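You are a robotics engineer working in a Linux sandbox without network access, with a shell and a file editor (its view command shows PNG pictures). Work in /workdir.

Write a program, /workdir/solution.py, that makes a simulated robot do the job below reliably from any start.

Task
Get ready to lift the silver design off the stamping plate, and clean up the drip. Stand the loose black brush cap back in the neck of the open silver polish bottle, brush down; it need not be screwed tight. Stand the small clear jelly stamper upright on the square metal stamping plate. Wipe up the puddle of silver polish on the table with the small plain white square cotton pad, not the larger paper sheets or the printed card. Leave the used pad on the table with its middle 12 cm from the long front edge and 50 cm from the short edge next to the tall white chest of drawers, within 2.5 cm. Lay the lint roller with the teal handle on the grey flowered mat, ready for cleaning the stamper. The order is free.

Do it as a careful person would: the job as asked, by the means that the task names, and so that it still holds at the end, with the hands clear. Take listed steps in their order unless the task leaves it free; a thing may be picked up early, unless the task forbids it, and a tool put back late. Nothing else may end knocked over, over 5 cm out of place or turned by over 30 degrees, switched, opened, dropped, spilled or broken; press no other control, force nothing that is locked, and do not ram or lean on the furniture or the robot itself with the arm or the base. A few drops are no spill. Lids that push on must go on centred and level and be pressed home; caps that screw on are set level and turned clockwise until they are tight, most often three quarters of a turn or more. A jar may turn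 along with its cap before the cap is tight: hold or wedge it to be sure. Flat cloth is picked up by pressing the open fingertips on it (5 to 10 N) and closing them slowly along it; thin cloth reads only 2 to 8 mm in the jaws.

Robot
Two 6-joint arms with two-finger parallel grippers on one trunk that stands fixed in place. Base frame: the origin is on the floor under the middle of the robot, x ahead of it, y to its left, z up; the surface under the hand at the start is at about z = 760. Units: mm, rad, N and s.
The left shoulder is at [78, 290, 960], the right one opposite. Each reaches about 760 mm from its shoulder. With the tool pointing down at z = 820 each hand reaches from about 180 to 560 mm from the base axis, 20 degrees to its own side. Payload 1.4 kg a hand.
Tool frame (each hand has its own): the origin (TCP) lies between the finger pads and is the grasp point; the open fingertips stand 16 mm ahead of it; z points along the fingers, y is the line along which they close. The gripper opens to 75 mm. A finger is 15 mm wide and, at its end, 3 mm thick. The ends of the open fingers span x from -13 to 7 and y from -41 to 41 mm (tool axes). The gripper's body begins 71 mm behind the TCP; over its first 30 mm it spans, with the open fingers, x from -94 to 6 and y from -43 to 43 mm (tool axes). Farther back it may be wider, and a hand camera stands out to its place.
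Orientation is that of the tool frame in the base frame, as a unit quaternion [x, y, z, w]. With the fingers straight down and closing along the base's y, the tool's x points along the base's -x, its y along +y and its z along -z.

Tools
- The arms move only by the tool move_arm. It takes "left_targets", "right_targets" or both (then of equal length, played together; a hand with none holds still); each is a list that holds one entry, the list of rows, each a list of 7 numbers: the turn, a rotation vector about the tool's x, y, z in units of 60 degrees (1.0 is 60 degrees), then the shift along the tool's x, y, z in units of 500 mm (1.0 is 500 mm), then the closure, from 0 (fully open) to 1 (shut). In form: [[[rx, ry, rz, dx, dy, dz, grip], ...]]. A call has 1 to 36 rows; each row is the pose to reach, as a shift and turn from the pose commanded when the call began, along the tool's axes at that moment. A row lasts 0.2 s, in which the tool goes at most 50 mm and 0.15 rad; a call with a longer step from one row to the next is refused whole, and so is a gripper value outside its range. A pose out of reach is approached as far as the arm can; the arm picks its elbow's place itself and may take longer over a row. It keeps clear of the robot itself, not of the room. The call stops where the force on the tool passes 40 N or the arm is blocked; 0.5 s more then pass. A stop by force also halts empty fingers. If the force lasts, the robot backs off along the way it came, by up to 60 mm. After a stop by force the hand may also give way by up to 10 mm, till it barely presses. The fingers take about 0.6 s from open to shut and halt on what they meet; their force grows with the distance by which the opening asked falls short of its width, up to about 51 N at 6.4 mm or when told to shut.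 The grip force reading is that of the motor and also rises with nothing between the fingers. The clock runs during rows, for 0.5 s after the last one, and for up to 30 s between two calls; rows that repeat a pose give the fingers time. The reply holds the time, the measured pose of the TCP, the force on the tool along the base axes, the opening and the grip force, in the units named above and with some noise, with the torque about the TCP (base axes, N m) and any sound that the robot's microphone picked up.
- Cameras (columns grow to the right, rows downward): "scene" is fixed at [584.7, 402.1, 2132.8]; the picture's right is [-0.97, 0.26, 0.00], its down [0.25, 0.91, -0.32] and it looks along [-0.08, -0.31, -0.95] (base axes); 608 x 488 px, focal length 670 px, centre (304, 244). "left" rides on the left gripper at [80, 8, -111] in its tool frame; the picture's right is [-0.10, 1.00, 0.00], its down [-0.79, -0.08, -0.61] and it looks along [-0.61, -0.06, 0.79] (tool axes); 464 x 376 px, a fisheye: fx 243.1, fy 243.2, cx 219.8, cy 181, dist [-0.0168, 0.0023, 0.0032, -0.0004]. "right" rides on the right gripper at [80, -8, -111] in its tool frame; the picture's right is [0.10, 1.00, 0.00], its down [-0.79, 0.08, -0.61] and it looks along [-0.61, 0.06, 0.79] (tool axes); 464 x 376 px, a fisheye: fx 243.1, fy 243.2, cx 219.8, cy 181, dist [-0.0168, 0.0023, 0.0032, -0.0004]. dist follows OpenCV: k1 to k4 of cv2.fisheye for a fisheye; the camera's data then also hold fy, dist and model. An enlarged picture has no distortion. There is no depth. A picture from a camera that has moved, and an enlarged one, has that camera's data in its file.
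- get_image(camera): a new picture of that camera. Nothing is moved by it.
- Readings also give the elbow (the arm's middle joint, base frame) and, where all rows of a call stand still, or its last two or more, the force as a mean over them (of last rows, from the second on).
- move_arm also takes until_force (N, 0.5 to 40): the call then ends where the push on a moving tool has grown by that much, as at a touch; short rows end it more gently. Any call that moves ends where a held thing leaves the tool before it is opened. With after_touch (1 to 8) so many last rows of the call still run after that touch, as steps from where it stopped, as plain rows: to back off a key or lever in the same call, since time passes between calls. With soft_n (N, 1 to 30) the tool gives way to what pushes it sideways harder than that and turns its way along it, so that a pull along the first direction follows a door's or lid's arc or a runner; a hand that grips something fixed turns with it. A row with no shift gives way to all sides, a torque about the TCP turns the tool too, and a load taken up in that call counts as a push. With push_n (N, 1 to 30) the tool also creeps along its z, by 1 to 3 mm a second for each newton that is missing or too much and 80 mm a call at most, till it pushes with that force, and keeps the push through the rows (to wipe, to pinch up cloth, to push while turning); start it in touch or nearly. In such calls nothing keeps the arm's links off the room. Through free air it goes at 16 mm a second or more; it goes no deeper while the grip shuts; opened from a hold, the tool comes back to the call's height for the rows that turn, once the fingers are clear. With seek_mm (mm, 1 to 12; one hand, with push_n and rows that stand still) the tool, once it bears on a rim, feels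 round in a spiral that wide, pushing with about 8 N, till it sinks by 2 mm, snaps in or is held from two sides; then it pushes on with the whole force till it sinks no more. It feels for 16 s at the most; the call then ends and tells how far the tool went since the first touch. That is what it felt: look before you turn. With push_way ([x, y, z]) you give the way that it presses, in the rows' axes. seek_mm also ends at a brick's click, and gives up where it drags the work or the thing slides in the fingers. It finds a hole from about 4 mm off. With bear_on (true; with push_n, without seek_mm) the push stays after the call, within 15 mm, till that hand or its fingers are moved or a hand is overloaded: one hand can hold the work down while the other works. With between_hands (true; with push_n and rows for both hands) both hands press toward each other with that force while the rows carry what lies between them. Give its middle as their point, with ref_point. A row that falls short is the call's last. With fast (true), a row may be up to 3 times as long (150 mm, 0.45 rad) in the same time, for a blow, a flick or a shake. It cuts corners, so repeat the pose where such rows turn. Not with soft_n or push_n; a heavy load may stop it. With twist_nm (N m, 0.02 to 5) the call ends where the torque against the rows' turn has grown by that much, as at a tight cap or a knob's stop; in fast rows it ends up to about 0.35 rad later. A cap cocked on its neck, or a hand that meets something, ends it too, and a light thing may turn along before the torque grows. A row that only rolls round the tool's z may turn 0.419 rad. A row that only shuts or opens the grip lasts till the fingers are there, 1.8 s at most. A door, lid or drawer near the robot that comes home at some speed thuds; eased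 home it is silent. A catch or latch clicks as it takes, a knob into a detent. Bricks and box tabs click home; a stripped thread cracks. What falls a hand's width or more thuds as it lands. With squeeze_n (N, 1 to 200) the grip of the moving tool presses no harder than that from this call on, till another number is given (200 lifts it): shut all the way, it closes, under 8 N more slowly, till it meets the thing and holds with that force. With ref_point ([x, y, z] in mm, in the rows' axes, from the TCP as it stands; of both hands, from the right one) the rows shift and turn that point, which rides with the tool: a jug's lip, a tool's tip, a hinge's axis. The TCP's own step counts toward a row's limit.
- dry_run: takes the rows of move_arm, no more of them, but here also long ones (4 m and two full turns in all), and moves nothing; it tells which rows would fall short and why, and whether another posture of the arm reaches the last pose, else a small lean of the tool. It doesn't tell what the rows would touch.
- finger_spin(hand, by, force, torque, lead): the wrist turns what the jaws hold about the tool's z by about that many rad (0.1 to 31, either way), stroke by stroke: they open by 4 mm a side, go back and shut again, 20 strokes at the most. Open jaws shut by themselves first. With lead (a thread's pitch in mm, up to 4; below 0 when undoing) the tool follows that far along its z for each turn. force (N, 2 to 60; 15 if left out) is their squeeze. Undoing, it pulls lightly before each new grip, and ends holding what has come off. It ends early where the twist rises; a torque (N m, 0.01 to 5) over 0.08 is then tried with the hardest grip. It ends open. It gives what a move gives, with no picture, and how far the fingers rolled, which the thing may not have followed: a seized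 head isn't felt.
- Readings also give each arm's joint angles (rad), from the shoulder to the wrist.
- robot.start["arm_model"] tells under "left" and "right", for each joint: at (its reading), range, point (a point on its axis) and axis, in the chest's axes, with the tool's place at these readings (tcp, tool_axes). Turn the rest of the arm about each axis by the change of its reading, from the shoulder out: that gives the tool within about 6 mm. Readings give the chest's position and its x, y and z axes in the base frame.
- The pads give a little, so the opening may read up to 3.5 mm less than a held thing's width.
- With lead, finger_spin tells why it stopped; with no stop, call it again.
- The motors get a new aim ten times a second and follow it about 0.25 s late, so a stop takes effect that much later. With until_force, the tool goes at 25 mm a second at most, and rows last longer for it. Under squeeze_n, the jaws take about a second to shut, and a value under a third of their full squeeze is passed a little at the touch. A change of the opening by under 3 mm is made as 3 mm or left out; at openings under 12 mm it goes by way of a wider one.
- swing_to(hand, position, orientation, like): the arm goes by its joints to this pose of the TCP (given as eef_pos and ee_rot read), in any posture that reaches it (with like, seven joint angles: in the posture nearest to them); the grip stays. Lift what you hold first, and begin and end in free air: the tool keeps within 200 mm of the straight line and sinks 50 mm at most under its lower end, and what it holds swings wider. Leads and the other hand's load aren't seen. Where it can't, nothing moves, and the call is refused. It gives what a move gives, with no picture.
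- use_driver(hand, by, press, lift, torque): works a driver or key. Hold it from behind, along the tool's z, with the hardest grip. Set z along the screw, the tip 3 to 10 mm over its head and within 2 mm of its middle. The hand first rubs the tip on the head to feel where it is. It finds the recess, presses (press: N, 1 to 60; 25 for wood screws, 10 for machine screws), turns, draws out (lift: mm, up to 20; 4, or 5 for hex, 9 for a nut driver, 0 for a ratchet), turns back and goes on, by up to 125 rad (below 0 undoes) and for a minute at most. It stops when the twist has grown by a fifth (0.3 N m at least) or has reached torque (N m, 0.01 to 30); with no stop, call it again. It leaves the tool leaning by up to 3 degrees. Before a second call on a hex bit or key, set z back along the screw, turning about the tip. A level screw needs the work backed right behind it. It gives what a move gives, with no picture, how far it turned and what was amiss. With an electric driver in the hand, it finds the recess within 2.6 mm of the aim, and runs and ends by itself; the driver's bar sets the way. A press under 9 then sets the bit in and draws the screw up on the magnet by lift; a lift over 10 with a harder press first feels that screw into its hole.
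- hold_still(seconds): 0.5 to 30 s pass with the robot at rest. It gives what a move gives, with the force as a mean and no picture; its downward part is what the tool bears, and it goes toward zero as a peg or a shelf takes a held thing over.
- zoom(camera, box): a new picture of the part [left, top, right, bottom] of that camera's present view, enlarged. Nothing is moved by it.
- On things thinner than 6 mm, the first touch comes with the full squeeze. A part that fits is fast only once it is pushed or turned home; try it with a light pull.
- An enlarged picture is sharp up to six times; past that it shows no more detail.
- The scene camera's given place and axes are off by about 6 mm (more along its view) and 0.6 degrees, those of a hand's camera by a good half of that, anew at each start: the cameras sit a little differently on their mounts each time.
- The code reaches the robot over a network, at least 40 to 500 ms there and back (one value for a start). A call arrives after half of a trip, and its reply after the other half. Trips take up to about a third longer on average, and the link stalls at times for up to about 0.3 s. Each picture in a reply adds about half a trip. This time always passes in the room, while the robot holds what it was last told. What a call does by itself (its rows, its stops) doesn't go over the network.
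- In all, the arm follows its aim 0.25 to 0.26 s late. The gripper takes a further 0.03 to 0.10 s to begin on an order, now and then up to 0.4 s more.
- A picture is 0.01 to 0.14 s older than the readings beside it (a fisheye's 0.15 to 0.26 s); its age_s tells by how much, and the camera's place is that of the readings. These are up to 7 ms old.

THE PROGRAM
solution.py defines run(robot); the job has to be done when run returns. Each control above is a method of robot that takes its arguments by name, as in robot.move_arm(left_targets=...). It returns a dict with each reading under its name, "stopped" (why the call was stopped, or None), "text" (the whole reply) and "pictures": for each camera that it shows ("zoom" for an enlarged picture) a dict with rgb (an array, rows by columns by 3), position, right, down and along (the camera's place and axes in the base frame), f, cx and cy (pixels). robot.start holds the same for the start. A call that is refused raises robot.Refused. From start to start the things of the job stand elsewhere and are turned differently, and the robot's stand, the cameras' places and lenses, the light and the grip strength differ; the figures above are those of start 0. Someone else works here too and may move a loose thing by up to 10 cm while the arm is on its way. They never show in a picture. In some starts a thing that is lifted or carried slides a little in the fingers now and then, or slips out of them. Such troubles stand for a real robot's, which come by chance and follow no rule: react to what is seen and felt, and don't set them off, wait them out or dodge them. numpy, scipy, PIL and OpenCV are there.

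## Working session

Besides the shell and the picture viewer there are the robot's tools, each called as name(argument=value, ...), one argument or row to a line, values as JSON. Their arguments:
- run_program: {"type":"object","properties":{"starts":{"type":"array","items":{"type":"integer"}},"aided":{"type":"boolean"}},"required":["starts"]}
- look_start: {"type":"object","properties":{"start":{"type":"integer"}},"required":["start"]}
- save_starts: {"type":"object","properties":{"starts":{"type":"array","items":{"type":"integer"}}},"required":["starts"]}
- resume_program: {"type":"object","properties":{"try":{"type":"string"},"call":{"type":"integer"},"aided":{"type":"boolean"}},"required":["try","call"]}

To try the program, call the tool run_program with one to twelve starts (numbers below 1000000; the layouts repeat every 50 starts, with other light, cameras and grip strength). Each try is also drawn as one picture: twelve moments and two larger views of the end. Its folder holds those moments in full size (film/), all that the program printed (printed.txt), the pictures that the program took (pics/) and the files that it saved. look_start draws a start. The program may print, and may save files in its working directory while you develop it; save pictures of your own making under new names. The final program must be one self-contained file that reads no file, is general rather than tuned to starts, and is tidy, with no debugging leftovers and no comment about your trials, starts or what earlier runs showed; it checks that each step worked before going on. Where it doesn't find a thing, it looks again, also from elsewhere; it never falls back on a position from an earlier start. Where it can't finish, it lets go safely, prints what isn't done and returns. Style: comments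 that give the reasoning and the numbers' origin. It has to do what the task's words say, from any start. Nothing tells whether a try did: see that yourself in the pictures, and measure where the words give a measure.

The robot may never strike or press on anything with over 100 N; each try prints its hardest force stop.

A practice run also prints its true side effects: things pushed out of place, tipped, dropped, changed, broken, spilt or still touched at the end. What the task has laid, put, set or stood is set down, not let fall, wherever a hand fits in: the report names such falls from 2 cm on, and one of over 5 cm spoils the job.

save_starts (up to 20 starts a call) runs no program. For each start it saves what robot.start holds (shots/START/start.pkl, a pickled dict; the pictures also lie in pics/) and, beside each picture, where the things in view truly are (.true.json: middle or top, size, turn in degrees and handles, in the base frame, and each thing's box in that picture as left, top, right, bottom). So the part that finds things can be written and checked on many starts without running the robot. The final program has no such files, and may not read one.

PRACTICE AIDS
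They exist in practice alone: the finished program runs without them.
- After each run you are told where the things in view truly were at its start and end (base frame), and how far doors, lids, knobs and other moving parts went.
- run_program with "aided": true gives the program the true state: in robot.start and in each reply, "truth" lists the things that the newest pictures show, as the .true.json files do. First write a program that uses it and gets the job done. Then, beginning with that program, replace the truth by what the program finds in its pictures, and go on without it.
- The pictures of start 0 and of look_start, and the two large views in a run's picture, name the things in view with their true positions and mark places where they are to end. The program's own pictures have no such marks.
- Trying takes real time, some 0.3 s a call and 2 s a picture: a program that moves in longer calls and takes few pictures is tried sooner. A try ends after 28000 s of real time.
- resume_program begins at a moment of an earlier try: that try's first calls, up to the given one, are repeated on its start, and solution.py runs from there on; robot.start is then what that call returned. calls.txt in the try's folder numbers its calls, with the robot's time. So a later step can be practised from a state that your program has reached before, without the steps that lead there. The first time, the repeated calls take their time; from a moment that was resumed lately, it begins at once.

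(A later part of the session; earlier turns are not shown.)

run_program(
  starts=[60,61,62,63,65,66,68,69,70,71],
  aided=true,
)

```text
start 60: the program ran to its end; ended at 618 s after 350 calls; force stops 0; side effects: none; picture: runs/055_start60/film.png
truly, at the start (base frame, mm): polish brush cap middle [591.0, 85.0, 770.0], turned 32.0 degrees; silver stamping polish middle [543.0, -40.0, 785.0], turned 62.0 degrees; jelly stamper middle [649.0, 183.0, 784.0], turned -82.0 degrees; penguin stamping plate middle [589.0, 112.0, 762.0], turned 126.0 degrees; cotton pad middle [350.0, -50.0, 761.0], its own corners [[319.0, -27.0, 761.0], [327.0, -81.0, 761.0], [381.0, -73.0, 761.0], [373.0, -19.0, 761.0]], 100% lying open; table front strip top [305.0, 100.0, 760.0], turned -90.0 degrees; lint roller middle [240.0, 258.0, 783.0], turned -63.0 degrees; flowered work mat middle [598.0, 100.0, 761.0], turned -90.0 degrees; sticky roll middle [263.0, 212.0, 783.0], turned to -0.0 degrees (shut 0.0, open 360.0); practice nail on the grey stand middle [483.0, 215.0, 778.0], turned -78.0 degrees; practice nail on the white stand middle [490.0, 270.0, 778.0], turned -95.0 degrees; practice nail on the pink stand middle [500.0, 355.0, 777.0], turned -86.0 degrees; polish brush cap middle [505.0, -155.0, 798.0], turned -115.0 degrees; practice nail on the black stand middle [550.0, 275.0, 778.0], turned -104.0 degrees; blue stamping polish middle [505.0, -155.0, 783.0], turned -115.0 degrees; practice nail on the yellow stand middle [505.0, 415.0, 777.0], turned -68.0 degrees
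truly, at the end (base frame, mm): polish brush cap middle [543.0, -40.0, 804.0], turned -95.0 degrees; silver stamping polish middle [543.0, -40.0, 785.0], turned 62.0 degrees; jelly stamper middle [588.0, 112.0, 785.0], turned -82.0 degrees; penguin stamping plate middle [590.0, 112.0, 762.0], turned 127.0 degrees; cotton pad middle [304.0, -150.0, 761.0], its own corners [[272.0, -128.0, 761.0], [283.0, -181.0, 761.0], [336.0, -171.0, 761.0], [326.0, -118.0, 761.0]], 100% lying open; table front strip top [305.0, 100.0, 760.0], turned -90.0 degrees; lint roller middle [595.0, 200.0, 784.0], turned 29.0 degrees; flowered work mat middle [598.0, 100.0, 761.0], turned -90.0 degrees
truly, parts that move: sticky roll turns from 0 (shut) to 360 (open) degrees: -0 at the start, -2.5 to -0 on the way, -2.4 at the end; jelly stamper head slides from 0 (shut) to 4 (open) mm: -0 at the start, -0 to -0 on the way, -0 at the end; dispenser lid turns from 0 (shut) to 125 (open) degrees: 0 at the start, 0 to 0 on the way, 0 at the end
All steps are done.
calls 350 time None real 900s goal err [ 1.5 -0.4]

start 61: the program ran to its end; ended at 678 s after 378 calls; force stops 0; side effects: none; picture: runs/055_start61/film.png
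truly, at the start (base frame, mm): polish brush cap middle [591.0, 86.0, 770.0], turned 32.0 degrees; silver stamping polish middle [473.0, 1.0, 785.0], turned -4.0 degrees; jelly stamper middle [687.0, 254.0, 784.0], turned 119.0 degrees; penguin stamping plate middle [589.0, 112.0, 762.0], turned 127.0 degrees; cotton pad middle [350.0, -50.0, 761.0], its own corners [[319.0, -27.0, 761.0], [327.0, -81.0, 761.0], [381.0, -73.0, 761.0], [373.0, -19.0, 761.0]], 100% lying open; table front strip top [305.0, 100.0, 760.0], turned -90.0 degrees; lint roller middle [273.0, 499.0, 783.0], turned -155.0 degrees; flowered work mat middle [598.0, 100.0, 761.0], turned -90.0 degrees; polish brush cap middle [505.0, -155.0, 798.0], turned -115.0 degrees; practice nail on the grey stand middle [483.0, 215.0, 778.0], turned -78.0 degrees; blue stamping polish middle [505.0, -155.0, 783.0], turned -115.0 degrees; practice nail on the white stand middle [490.0, 270.0, 778.0], turned -95.0 degrees; polish brush cap middle [515.0, -215.0, 798.0], turned -101.0 degrees; white stamping polish middle [515.0, -215.0, 783.0], turned -101.0 degrees; polish brush cap middle [575.0, -160.0, 798.0], turned -87.0 degrees; polish brush cap middle [520.0, -280.0, 798.0], turned -59.0 degrees
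truly, at the end (base frame, mm): polish brush cap middle [476.0, -3.0, 804.0], turned -102.0 degrees; jelly stamper middle [591.0, 110.0, 785.0], turned 112.0 degrees; penguin stamping plate middle [592.0, 110.0, 762.0], turned 127.0 degrees; cotton pad middle [310.0, -151.0, 761.0], its own corners [[278.0, -130.0, 761.0], [288.0, -182.0, 761.0], [342.0, -172.0, 761.0], [331.0, -120.0, 761.0]], 100% lying open; table front strip top [305.0, 100.0, 760.0], turned -90.0 degrees; lint roller middle [553.0, 181.0, 784.0], turned 52.0 degrees; flowered work mat middle [602.0, 98.0, 761.0], turned -90.0 degrees; practice nail on the yellow stand middle [505.0, 415.0, 777.0], turned -68.0 degrees
truly, parts that move: sticky roll turns from 0 (shut) to 360 (open) degrees: -0 at the start, -0 to 6.5 on the way, 4 at the end; jelly stamper head slides from 0 (shut) to 4 (open) mm: -0 at the start, -0 to -0 on the way, -0 at the end; dryer fan turns from 0 (shut) to 360 (open) degrees: 0 at the start, 0 to 0 on the way, 0 at the end; dryer power key slides from 0 (shut) to 2 (open) mm: -0 at the start, -0 to -0 on the way, -0 at the end
All steps are done.
calls 378 time None real 1057s goal err [-1.   0.4]

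start 62: the program ran to its end; ended at 760 s after 542 calls; force stops 0; side effects: none; picture: runs/055_start62/film.png
truly, at the start (base frame, mm): polish brush cap middle [591.0, 85.0, 770.0], turned 32.0 degrees; silver stamping polish middle [474.0, -15.0, 785.0], turned -168.0 degrees; jelly stamper middle [624.0, 281.0, 784.0], turned 30.0 degrees; penguin stamping plate middle [589.0, 112.0, 762.0], turned 126.0 degrees; cotton pad middle [350.0, -50.0, 761.0], its own corners [[319.0, -27.0, 761.0], [327.0, -81.0, 761.0], [381.0, -73.0, 761.0], [373.0, -19.0, 761.0]], 100% lying open; table front strip top [305.0, 100.0, 760.0], turned -90.0 degrees; lint roller middle [307.0, 294.0, 783.0], turned -42.0 degrees; flowered work mat middle [598.0, 100.0, 761.0], turned -90.0 degrees; sticky roll middle [345.0, 260.0, 783.0], turned to -0.0 degrees (shut 0.0, open 360.0); practice nail on the grey stand middle [483.0, 215.0, 778.0], turned -78.0 degrees; polish brush cap middle [505.0, -155.0, 798.0], turned -115.0 degrees; practice nail on the white stand middle [490.0, 270.0, 778.0], turned -95.0 degrees; blue stamping polish middle [505.0, -155.0, 783.0], turned -115.0 degrees; polish brush cap middle [515.0, -215.0, 798.0], turned -101.0 degrees; practice nail on the pink stand middle [500.0, 355.0, 777.0], turned -86.0 degrees; practice nail on the black stand middle [550.0, 275.0, 778.0], turned -104.0 degrees
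truly, at the end (base frame, mm): polish brush cap middle [474.0, -18.0, 804.0], turned -110.0 degrees; silver stamping polish middle [474.0, -18.0, 785.0], turned -169.0 degrees; jelly stamper middle [589.0, 113.0, 785.0], turned 7.0 degrees; penguin stamping plate middle [589.0, 111.0, 762.0], turned 127.0 degrees; cotton pad middle [303.0, -146.0, 761.0], its own corners [[266.0, -138.0, 761.0], [293.0, -183.0, 761.0], [341.0, -154.0, 761.0], [312.0, -109.0, 761.0]], 100% lying open; table front strip top [305.0, 100.0, 760.0], turned -90.0 degrees; lint roller middle [603.0, 211.0, 784.0], turned 30.0 degrees; flowered work mat middle [598.0, 100.0, 761.0], turned -90.0 degrees
truly, parts that move: sticky roll turns from 0 (shut) to 360 (open) degrees: -0 at the start, -0 to 2.7 on the way, 0.5 at the end; jelly stamper head slides from 0 (shut) to 4 (open) mm: -0 at the start, -0 to -0 on the way, -0 at the end
All steps are done.
calls 542 time None real 1303s goal err [ 2.4 -0.1]

start 63: the program ran to its end; ended at 822 s after 462 calls; force stops 0; side effects: none; picture: runs/055_start63/film.png
truly, at the start (base frame, mm): polish brush cap middle [591.0, 35.0, 770.0], turned 32.0 degrees; silver stamping polish middle [498.0, -122.0, 785.0], turned -55.0 degrees; jelly stamper middle [663.0, 157.0, 784.0], turned -100.0 degrees; penguin stamping plate middle [589.0, 62.0, 762.0], turned 126.0 degrees; cotton pad middle [350.0, -100.0, 761.0], its own corners [[319.0, -77.0, 761.0], [327.0, -131.0, 761.0], [381.0, -123.0, 761.0], [373.0, -69.0, 761.0]], 100% lying open; table front strip top [305.0, 50.0, 760.0], turned -90.0 degrees; lint roller middle [345.0, 330.0, 783.0], turned -165.0 degrees; flowered work mat middle [598.0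, 50.0, 761.0], turned -90.0 degrees; sticky roll middle [295.0, 316.0, 783.0], turned to -0.0 degrees (shut 0.0, open 360.0); practice nail on the grey stand middle [483.0, 165.0, 778.0], turned -78.0 degrees; practice nail on the white stand middle [490.0, 220.0, 778.0], turned -95.0 degrees; polish brush cap middle [505.0, -205.0, 798.0], turned -115.0 degrees; practice nail on the pink stand middle [500.0, 305.0, 777.0], turned -86.0 degrees; practice nail on the black stand middle [550.0, 225.0, 778.0], turned -104.0 degrees; blue stamping polish middle [505.0, -205.0, 783.0], turned -115.0 degrees; polish brush cap middle [515.0, -265.0, 798.0], turned -101.0 degrees
truly, at the end (base frame, mm): polish brush cap middle [494.0, -123.0, 804.0], turned -56.0 degrees; silver stamping polish middle [494.0, -123.0, 785.0], turned -55.0 degrees; jelly stamper middle [583.0, 62.0, 785.0], turned -108.0 degrees; penguin stamping plate middle [585.0, 61.0, 762.0], turned 126.0 degrees; cotton pad middle [302.0, -205.0, 761.0], its own corners [[269.0, -185.0, 761.0], [282.0, -238.0, 761.0], [335.0, -225.0, 761.0], [323.0, -172.0, 761.0]], 100% lying open; table front strip top [305.0, 50.0, 760.0], turned -90.0 degrees; lint roller middle [511.0, 31.0, 784.0], turned -97.0 degrees; flowered work mat middle [594.0, 49.0, 761.0], turned -90.0 degrees
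truly, parts that move: sticky roll turns from 0 (shut) to 360 (open) degrees: -0 at the start, -0 to 2.5 on the way, 0.8 at the end; jelly stamper head slides from 0 (shut) to 4 (open) mm: -0 at the start, -0 to -0 on the way, -0 at the end
All steps are done.
calls 462 time None real 1380s goal err [ 6.5 -3.3]

start 65: the program ran to its end; ended at 701 s after 443 calls; force stops 0; side effects: none; picture: runs/055_start65/film.png
truly, at the start (base frame, mm): polish brush cap middle [641.0, -15.0, 770.0], turned 32.0 degrees; silver stamping polish middle [532.0, 2.0, 785.0], turned 110.0 degrees; jelly stamper middle [652.0, 117.0, 784.0], turned 176.0 degrees; penguin stamping plate middle [639.0, 12.0, 762.0], turned 126.0 degrees; cotton pad middle [400.0, -150.0, 761.0], its own corners [[369.0, -127.0, 761.0], [377.0, -181.0, 761.0], [431.0, -173.0, 761.0], [423.0, -119.0, 761.0]], 100% lying open; table front strip top [355.0, 0.0, 760.0], turned -90.0 degrees; lint roller middle [385.0, 185.0, 783.0], turned 93.0 degrees; flowered work mat middle [648.0, 0.0, 761.0], turned -90.0 degrees; sticky roll middle [382.0, 237.0, 783.0], turned to -0.0 degrees (shut 0.0, open 360.0); polish brush cap middle [555.0, -255.0, 798.0], turned -115.0 degrees; practice nail on the grey stand middle [533.0, 115.0, 778.0], turned -78.0 degrees; blue stamping polish middle [555.0, -255.0, 783.0], turned -115.0 degrees; practice nail on the white stand middle [540.0, 170.0, 778.0], turned -95.0 degrees; polish brush cap middle [565.0, -315.0, 798.0], turned -101.0 degrees; white stamping polish middle [565.0, -315.0, 783.0], turned -101.0 degrees; polish brush cap middle [625.0, -260.0, 798.0], turned -87.0 degrees
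truly, at the end (base frame, mm): polish brush cap middle [532.0, 2.0, 804.0], turned -30.0 degrees; silver stamping polish middle [532.0, 2.0, 785.0], turned 110.0 degrees; jelly stamper middle [637.0, 10.0, 785.0], turned 139.0 degrees; penguin stamping plate middle [639.0, 12.0, 762.0], turned 126.0 degrees; cotton pad middle [352.0, -253.0, 761.0], its own corners [[320.0, -232.0, 761.0], [330.0, -285.0, 761.0], [384.0, -274.0, 761.0], [373.0, -221.0, 761.0]], 100% lying open; table front strip top [355.0, 0.0, 760.0], turned -90.0 degrees; lint roller middle [611.0, 110.0, 784.0], turned 46.0 degrees; flowered work mat middle [648.0, 0.0, 761.0], turned -90.0 degrees
truly, parts that move: sticky roll turns from 0 (shut) to 360 (open) degrees: -0 at the start, -1.1 to 13.1 on the way, -0.2 at the end; jelly stamper head slides from 0 (shut) to 4 (open) mm: -0 at the start, -0 to -0 on the way, -0 at the end
All steps are done.
calls 443 time None real 1101s goal err [ 1.5 -1.4]

start 66: the program ran to its end; ended at 575 s after 442 calls; force stops 0; side effects: none; picture: runs/055_start66/film.png
truly, at the start (base frame, mm): polish brush cap middle [591.0, 85.0, 770.0], turned 32.0 degrees; silver stamping polish middle [493.0, -54.0, 785.0], turned -144.0 degrees; jelly stamper middle [710.0, 243.0, 784.0], turned -95.0 degrees; penguin stamping plate middle [589.0, 112.0, 762.0], turned 126.0 degrees; cotton pad middle [350.0, -50.0, 761.0], its own corners [[319.0, -27.0, 761.0], [327.0, -81.0, 761.0], [381.0, -73.0, 761.0], [373.0, -19.0, 761.0]], 100% lying open; table front strip top [305.0, 100.0, 760.0], turned -90.0 degrees; lint roller middle [290.0, 498.0, 783.0], turned -41.0 degrees; flowered work mat middle [598.0, 100.0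, 761.0], turned -90.0 degrees; practice nail on the white stand middle [490.0, 270.0, 778.0], turned -95.0 degrees; sticky roll middle [328.0, 464.0, 783.0], turned to -0.0 degrees (shut 0.0, open 360.0); practice nail on the grey stand middle [483.0, 215.0, 778.0], turned -78.0 degrees; practice nail on the pink stand middle [500.0, 355.0, 777.0], turned -86.0 degrees; practice nail on the yellow stand middle [505.0, 415.0, 777.0], turned -68.0 degrees; practice nail on the black stand middle [550.0, 275.0, 778.0], turned -104.0 degrees; polish brush cap middle [505.0, -155.0, 798.0], turned -115.0 degrees; practice nail on the green stand middle [560.0, 355.0, 777.0], turned -77.0 degrees
truly, at the end (base frame, mm): polish brush cap middle [493.0, -51.0, 804.0], turned -82.0 degrees; jelly stamper middle [589.0, 110.0, 785.0], turned -87.0 degrees; penguin stamping plate middle [589.0, 112.0, 762.0], turned 127.0 degrees; cotton pad middle [308.0, -152.0, 761.0], its own corners [[276.0, -130.0, 761.0], [286.0, -183.0, 761.0], [339.0, -173.0, 761.0], [329.0, -121.0, 761.0]], 100% lying open; table front strip top [305.0, 100.0, 760.0], turned -90.0 degrees; lint roller middle [588.0, 204.0, 784.0], turned 30.0 degrees; flowered work mat middle [598.0, 100.0, 761.0], turned -90.0 degrees
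truly, parts that move: sticky roll turns from 0 (shut) to 360 (open) degrees: -0 at the start, -0.9 to 4.8 on the way, 0.7 at the end; jelly stamper head slides from 0 (shut) to 4 (open) mm: -0 at the start, -0 to -0 on the way, -0 at the end; dryer fan turns from 0 (shut) to 360 (open) degrees: 0 at the start, 0 to 0 on the way, 0 at the end; dryer power key slides from 0 (shut) to 2 (open) mm: -0 at the start, -0 to -0 on the way, -0 at the end
All steps are done.
calls 442 time None real 1055s goal err [ 3.5 -1.9]

start 68: the program ran to its end; ended at 963 s after 645 calls; force stops 0; side effects: none; picture: runs/055_start68/film.png
truly, at the start (base frame, mm): polish brush cap middle [641.0, 35.0, 770.0], turned 32.0 degrees; silver stamping polish middle [548.0, -81.0, 785.0], turned -170.0 degrees; jelly stamper middle [654.0, 142.0, 784.0], turned 58.0 degrees; penguin stamping plate middle [639.0, 62.0, 762.0], turned 126.0 degrees; cotton pad middle [400.0, -100.0, 761.0], its own corners [[369.0, -77.0, 761.0], [377.0, -131.0, 761.0], [431.0, -123.0, 761.0], [423.0, -69.0, 761.0]], 100% lying open; table front strip top [355.0, 50.0, 760.0], turned -90.0 degrees; lint roller middle [422.0, 379.0, 783.0], turned 78.0 degrees; flowered work mat middle [648.0, 50.0, 761.0], turned -90.0 degrees; polish brush cap middle [555.0, -205.0, 798.0], turned -115.0 degrees; practice nail on the grey stand middle [533.0, 165.0, 778.0], turned -78.0 degrees; practice nail on the white stand middle [540.0, 220.0, 778.0], turned -95.0 degrees; blue stamping polish middle [555.0, -205.0, 783.0], turned -115.0 degrees; polish brush cap middle [565.0, -265.0, 798.0], turned -101.0 degrees; white stamping polish middle [565.0, -265.0, 783.0], turned -101.0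 degrees; practice nail on the pink stand middle [550.0, 305.0, 777.0], turned -86.0 degrees; polish brush cap middle [625.0, -210.0, 798.0], turned -87.0 degrees
truly, at the end (base frame, mm): polish brush cap middle [526.0, -93.0, 804.0], turned -33.0 degrees; silver stamping polish middle [526.0, -93.0, 785.0], turned -166.0 degrees; jelly stamper middle [637.0, 64.0, 785.0], turned 28.0 degrees; penguin stamping plate middle [639.0, 62.0, 762.0], turned 126.0 degrees; cotton pad middle [354.0, -202.0, 761.0], its own corners [[323.0, -180.0, 761.0], [332.0, -234.0, 761.0], [385.0, -225.0, 761.0], [376.0, -171.0, 761.0]], 100% lying open; table front strip top [355.0, 50.0, 760.0], turned -90.0 degrees; lint roller middle [614.0, 135.0, 784.0], turned 45.0 degrees; flowered work mat middle [648.0, 50.0, 761.0], turned -90.0 degrees
truly, parts that move: sticky roll turns from 0 (shut) to 360 (open) degrees: -0 at the start, -12 to 0.6 on the way, -4.1 at the end; jelly stamper head slides from 0 (shut) to 4 (open) mm: -0 at the start, -0 to -0 on the way, -0 at the end
All steps are done.
calls 645 time None real 1454s goal err [1.4 0.3]

start 69: the program ran to its end; ended at 655 s after 482 calls; force stops 0; side effects: none; picture: runs/055_start69/film.png
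truly, at the start (base frame, mm): polish brush cap middle [591.0, -15.0, 770.0], turned 32.0 degrees; silver stamping polish middle [531.0, -102.0, 785.0], turned 47.0 degrees; jelly stamper middle [539.0, 105.0, 784.0], turned -112.0 degrees; penguin stamping plate middle [589.0, 12.0, 762.0], turned 126.0 degrees; cotton pad middle [350.0, -150.0, 761.0], its own corners [[319.0, -127.0, 761.0], [327.0, -181.0, 761.0], [381.0, -173.0, 761.0], [373.0, -119.0, 761.0]], 100% lying open; table front strip top [305.0, 0.0, 760.0], turned -90.0 degrees; lint roller middle [331.0, 259.0, 783.0], turned 119.0 degrees; flowered work mat middle [598.0, 0.0, 761.0], turned -90.0 degrees; polish brush cap middle [505.0, -255.0, 798.0], turned -115.0 degrees; blue stamping polish middle [505.0, -255.0, 783.0], turned -115.0 degrees; sticky roll middle [306.0, 304.0, 783.0], turned to -0.0 degrees (shut 0.0, open 360.0); polish brush cap middle [515.0, -315.0, 798.0], turned -101.0 degrees; practice nail on the grey stand middle [483.0, 115.0, 778.0], turned -78.0 degrees; polish brush cap middle [575.0, -260.0, 798.0], turned -87.0 degrees; white stamping polish middle [515.0, -315.0, 783.0], turned -101.0 degrees; practice nail on the white stand middle [490.0, 170.0, 778.0], turned -95.0 degrees
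truly, at the end (base frame, mm): polish brush cap middle [530.0, -102.0, 804.0], turned -45.0 degrees; silver stamping polish middle [530.0, -102.0, 785.0], turned 46.0 degrees; jelly stamper middle [588.0, 13.0, 785.0], turned -127.0 degrees; penguin stamping plate middle [589.0, 12.0, 762.0], turned 126.0 degrees; cotton pad middle [314.0, -254.0, 761.0], its own corners [[284.0, -231.0, 761.0], [293.0, -285.0, 761.0], [345.0, -276.0, 761.0], [336.0, -224.0, 761.0]], 100% lying open; table front strip top [305.0, 0.0, 760.0], turned -90.0 degrees; lint roller middle [563.0, 85.0, 784.0], turned 46.0 degrees; flowered work mat middle [598.0, 0.0, 761.0], turned -90.0 degrees; polish brush cap middle [520.0, -380.0, 798.0], turned -59.0 degrees
truly, parts that move: sticky roll turns from 0 (shut) to 360 (open) degrees: -0 at the start, -0.4 to 3.3 on the way, 2.8 at the end; jelly stamper head slides from 0 (shut) to 4 (open) mm: -0 at the start, -0 to -0 on the way, -0 at the end
All steps are done.
calls 482 time None real 1246s goal err [ 2.5 -1.9]

start 70: the program ran to its end; ended at 867 s after 524 calls; force stops 0; side effects: none; picture: runs/055_start70/film.png
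truly, at the start (base frame, mm): polish brush cap middle [591.0, 85.0, 770.0], turned 32.0 degrees; silver stamping polish middle [489.0, 39.0, 785.0], turned 99.0 degrees; jelly stamper middle [685.0, 168.0, 784.0], turned -80.0 degrees; penguin stamping plate middle [589.0, 112.0, 762.0], turned 126.0 degrees; cotton pad middle [350.0, -50.0, 761.0], its own corners [[319.0, -27.0, 761.0], [327.0, -81.0, 761.0], [381.0, -73.0, 761.0], [373.0, -19.0, 761.0]], 100% lying open; table front strip top [305.0, 100.0, 760.0], turned -90.0 degrees; lint roller middle [363.0, 298.0, 783.0], turned -134.0 degrees; flowered work mat middle [598.0, 100.0, 761.0], turned -90.0 degrees; sticky roll middle [327.0, 261.0, 783.0], turned to -0.0 degrees (shut 0.0, open 360.0); practice nail on the grey stand middle [483.0, 215.0, 778.0], turned -78.0 degrees; practice nail on the white stand middle [490.0, 270.0, 778.0], turned -95.0 degrees; practice nail on the pink stand middle [500.0, 355.0, 777.0], turned -86.0 degrees; polish brush cap middle [505.0, -155.0, 798.0], turned -115.0 degrees; practice nail on the black stand middle [550.0, 275.0, 778.0], turned -104.0 degrees; blue stamping polish middle [505.0, -155.0, 783.0], turned -115.0 degrees; polish brush cap middle [515.0, -215.0, 798.0], turned -101.0 degrees
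truly, at the end (base frame, mm): polish brush cap middle [487.0, 39.0, 804.0], turned -95.0 degrees; silver stamping polish middle [487.0, 39.0, 785.0], turned 98.0 degrees; jelly stamper middle [590.0, 111.0, 785.0], turned -79.0 degrees; penguin stamping plate middle [590.0, 111.0, 762.0], turned 126.0 degrees; cotton pad middle [309.0, -153.0, 761.0], its own corners [[276.0, -134.0, 761.0], [292.0, -186.0, 761.0], [343.0, -171.0, 761.0], [327.0, -119.0, 761.0]], 100% lying open; table front strip top [305.0, 100.0, 760.0], turned -90.0 degrees; lint roller middle [578.0, 201.0, 784.0], turned -143.0 degrees; flowered work mat middle [598.0, 100.0, 761.0], turned -90.0 degrees
truly, parts that move: sticky roll turns from 0 (shut) to 360 (open) degrees: -0 at the start, -0 to 1.2 on the way, 1.2 at the end; jelly stamper head slides from 0 (shut) to 4 (open) mm: -0 at the start, -0 to -0 on the way, -0 at the end
All steps are done.
calls 524 time None real 1482s goal err [ 2.2 -1.2]

start 71: the program ran to its end; ended at 792 s after 516 calls; force stops 0; side effects: none; picture: runs/055_start71/film.png
truly, at the start (base frame, mm): polish brush cap middle [591.0, 36.0, 770.0], turned 32.0 degrees; silver stamping polish middle [503.0, 38.0, 785.0], turned 134.0 degrees; jelly stamper middle [645.0, 157.0, 784.0], turned -52.0 degrees; penguin stamping plate middle [589.0, 62.0, 762.0], turned 127.0 degrees; cotton pad middle [350.0, -100.0, 761.0], its own corners [[319.0, -77.0, 761.0], [327.0, -131.0, 761.0], [381.0, -123.0, 761.0], [373.0, -69.0, 761.0]], 100% lying open; table front strip top [305.0, 50.0, 760.0], turned -90.0 degrees; lint roller middle [262.0, 261.0, 783.0], turned -50.0 degrees; flowered work mat middle [598.0, 50.0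, 761.0], turned -90.0 degrees; sticky roll middle [295.0, 222.0, 783.0], turned to -0.0 degrees (shut 0.0, open 360.0); practice nail on the grey stand middle [483.0, 165.0, 778.0], turned -78.0 degrees; practice nail on the white stand middle [490.0, 220.0, 778.0], turned -95.0 degrees; polish brush cap middle [505.0, -205.0, 798.0], turned -115.0 degrees; practice nail on the pink stand middle [500.0, 305.0, 777.0], turned -86.0 degrees; practice nail on the black stand middle [550.0, 225.0, 778.0], turned -104.0 degrees; blue stamping polish middle [505.0, -205.0, 783.0], turned -115.0 degrees; polish brush cap middle [515.0, -265.0, 798.0], turned -101.0 degrees
truly, at the end (base frame, mm): polish brush cap middle [502.0, 39.0, 804.0], turned 105.0 degrees; silver stamping polish middle [502.0, 39.0, 785.0], turned 133.0 degrees; jelly stamper middle [589.0, 62.0, 785.0], turned -24.0 degrees; penguin stamping plate middle [589.0, 62.0, 762.0], turned 127.0 degrees; cotton pad middle [303.0, -203.0, 761.0], its own corners [[271.0, -182.0, 761.0], [281.0, -232.0, 761.0], [335.0, -225.0, 761.0], [324.0, -172.0, 761.0]], 100% lying open; table front strip top [305.0, 50.0, 760.0], turned -90.0 degrees; lint roller middle [595.0, 152.0, 784.0], turned 30.0 degrees; flowered work mat middle [598.0, 51.0, 761.0], turned -90.0 degrees; polish brush cap middle [520.0, -330.0, 798.0], turned -59.0 degrees
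truly, parts that move: sticky roll turns from 0 (shut) to 360 (open) degrees: -0 at the start, -1.1 to -0 on the way, -0.2 at the end; jelly stamper head slides from 0 (shut) to 4 (open) mm: -0 at the start, -0 to -0 on the way, -0 at the end
Could not stand the stamper on the plate this time: the stamper is not where it was
All steps are done.
calls 516 time None real 1389s goal err [ 2.7 -1.7]
```

```bash
cd /workdir; ls; cat solution.py; cat dev.py; cat opts.json; wc -l src/*.py; python lint.py | tail -20
```

```text
__pycache__
both.sh
capd.py
capviews.pkl
data.py
dev.py
devrun.py
ed.py
exp1.py
exp10.py
exp11.py
exp12.py
exp13.py
exp14.py
exp15.py
exp16.py
exp2.py
exp3.py
exp4.py
exp5.py
exp6.py
exp7.py
exp8.py
exp9.py
feas.py
gripviews.pkl
kin0.py
lay.py
lib.py
lint.py
loc0.py
opts.json
ov.py
pics
runs
shots
show.py
side.py
solution.py
src
src_027
src_039
src_041
src_047
src_048
src_051
src_052
src_053
src_054
src_055
start0
t1.py
t10.py
t100.py
t101.py
t102.py
t103.py
t104.py
t11.py
t12.py
t13.py
t14.py
t15.py
t16.py
t17.py
t18.py
t19.py
t2.py
t20.py
t21.py
t22.py
t23.py
t24.py
t25.py
t26.py
t27.py
t28.py
t29.py
t3.py
t30.py
t31.py
t32.py
t33.py
t34.py
t35.py
t36.py
t37.py
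t38.py
t39.py
t4.py
t40.py
t41.py
t42.py
t43.py
t44.py
t45.py
t46.py
t47.py
t48.py
t49.py
t5.py
t50.py
t51.py
t52.py
t53.py
t54.py
t55.py
t56.py
t57.py
t58.py
t6.py
t60.py
t61.py
t62.py
t63.py
t64.py
t65.py
t66.py
t67.py
t68.py
t69.py
t7.py
t70.py
t71.py
t72.py
t73.py
t74.py
t75.py
t76.py
t77.py
t78.py
t79.py
t8.py
t80.py
t81.py
t82.py
t83.py
t84.py
t85.py
t86.py
t87.py
t88.py
t89.py
t9.py
t90.py
t91.py
t92.py
t93.py
t94.py
t95.py
t96.py
t97.py
t98.py
t99.py
tools.py
v
vis0.py
import sys; sys.path.insert(0,'/workdir')
from devrun import run
"""development helpers: build, record and replay"""
import glob,pickle,os,json,numpy as np
from PIL import Image
def source(): return ''.join(open(f).read() for f in sorted(glob.glob('/workdir/src/*.py')))
def load():
    import types,sys
    open('/tmp/built_%d.py'%os.getpid(),'w').write(source())
    m=types.ModuleType('main');exec(compile(source(),'/tmp/built_%d.py'%os.getpid(),'exec'),m.__dict__);return m
def strip(r):
    r=dict(r);r['pictures']={k:{a:b for a,b in v.items() if a!='rgb'} for k,v in r.get('pictures',{}).items()};return r
class Rec:
    def __init__(s,robot):
        if 'scene' not in robot.start.get('pictures',{}) or 'left' not in robot.start['pictures']:
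            st=dict(robot.hold_still(seconds=.5));st['pictures']={c:robot.get_image(camera=c)['pictures'][c] for c in ('scene','left','right')};robot.start=st
        s.r=robot;s.start=robot.start;s.Refused=robot.Refused;s.f=open('calls.pkl','wb');pickle.dump(('start',{},strip(robot.start)),s.f);s.n=0;s.last=robot.start
    def __getattr__(s,name):
        def call(**kw):
            r=getattr(s.r,name)(**kw);s.n+=1;s.last=r;pickle.dump((name,kw,strip(r)),s.f);s.f.flush();return r
        return call
def calls(run):
    out=[];f=open(f'/workdir/runs/{run}/calls.pkl','rb')
    while True:
        try: out.append(pickle.load(f))
        except EOFError: return out
_idx={}
def index(run,C):
    if run not in _idx:
        fs=sorted((f for f in os.listdir(f'/workdir/runs/{run}/pics') if f.endswith('.png') and f[0].isdigit()),key=lambda f:int(f.split('_')[0]))
        nums=sorted({int(f.split('_')[0]) for f in fs})
        ns=[n for n,c in enumerate(C) if c[2]['pictures']]
        _idx[run]=dict(zip(ns,nums))
    return _idx[run]
def reply(run,n,C=None):
    C=C or calls(run);r=dict(C[n][2]);i=index(run,C)
    r['pictures']={k:dict(v,rgb=np.array(Image.open(f'/workdir/runs/{run}/pics/{i[n]:03d}_{k}.png').convert('RGB'))) for k,v in r['pictures'].items()};return r
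def rgb(run,n,C=None): return list(reply(run,n,C)['pictures'].values())[0]['rgb']
class End(BaseException): pass
class Replay:
    class Refused(Exception): pass
    def __init__(s,run): s.run=run;s.C=calls(run);s.n=0;s.start=s.last=reply(run,0,s.C)
    def __getattr__(s,name):
        def call(**kw):
            s.n+=1
            if s.n>=len(s.C) or s.C[s.n][0]!=name: raise End(s.n,name)
            s.last=reply(s.run,s.n,s.C);return s.last
        return call
def things(r):
    T={}
    for o in r['truth']:
        if o['name']=='polish brush cap' and 'polish brush cap' in T and o['tilt']<30: continue
        T[o['name']]=o
    return T
def keep(tag,view,**extra):
    with open('views.pkl','ab') as f: pickle.dump((tag,dict(view.__dict__),extra),f)
def views(run,M):
    out=[];f=open(f'/workdir/runs/{run}/views.pkl','rb')
    while True:
        try: t,d,e=pickle.load(f)
        except EOFError: return out
        v=M.View.__new__(M.View);v.__dict__.update(d);v.tag=t;v.extra=e;out.append(v)
{"tries":6}
  320 src/a_core.py
  130 src/b_outline.py
  302 src/c_arm.py
   98 src/d_plan.py
  251 src/e_things.py
  150 src/f_survey.py
  449 src/g_errand.py
  339 src/h_job.py
 2039 total
local blocks x 870
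local judge plan 914
local judge x 914
local lines eye 982
local find expected 1071
local misleading turns 1369
local grips arm 1467
local grips arm 1528
2040 lines []
```

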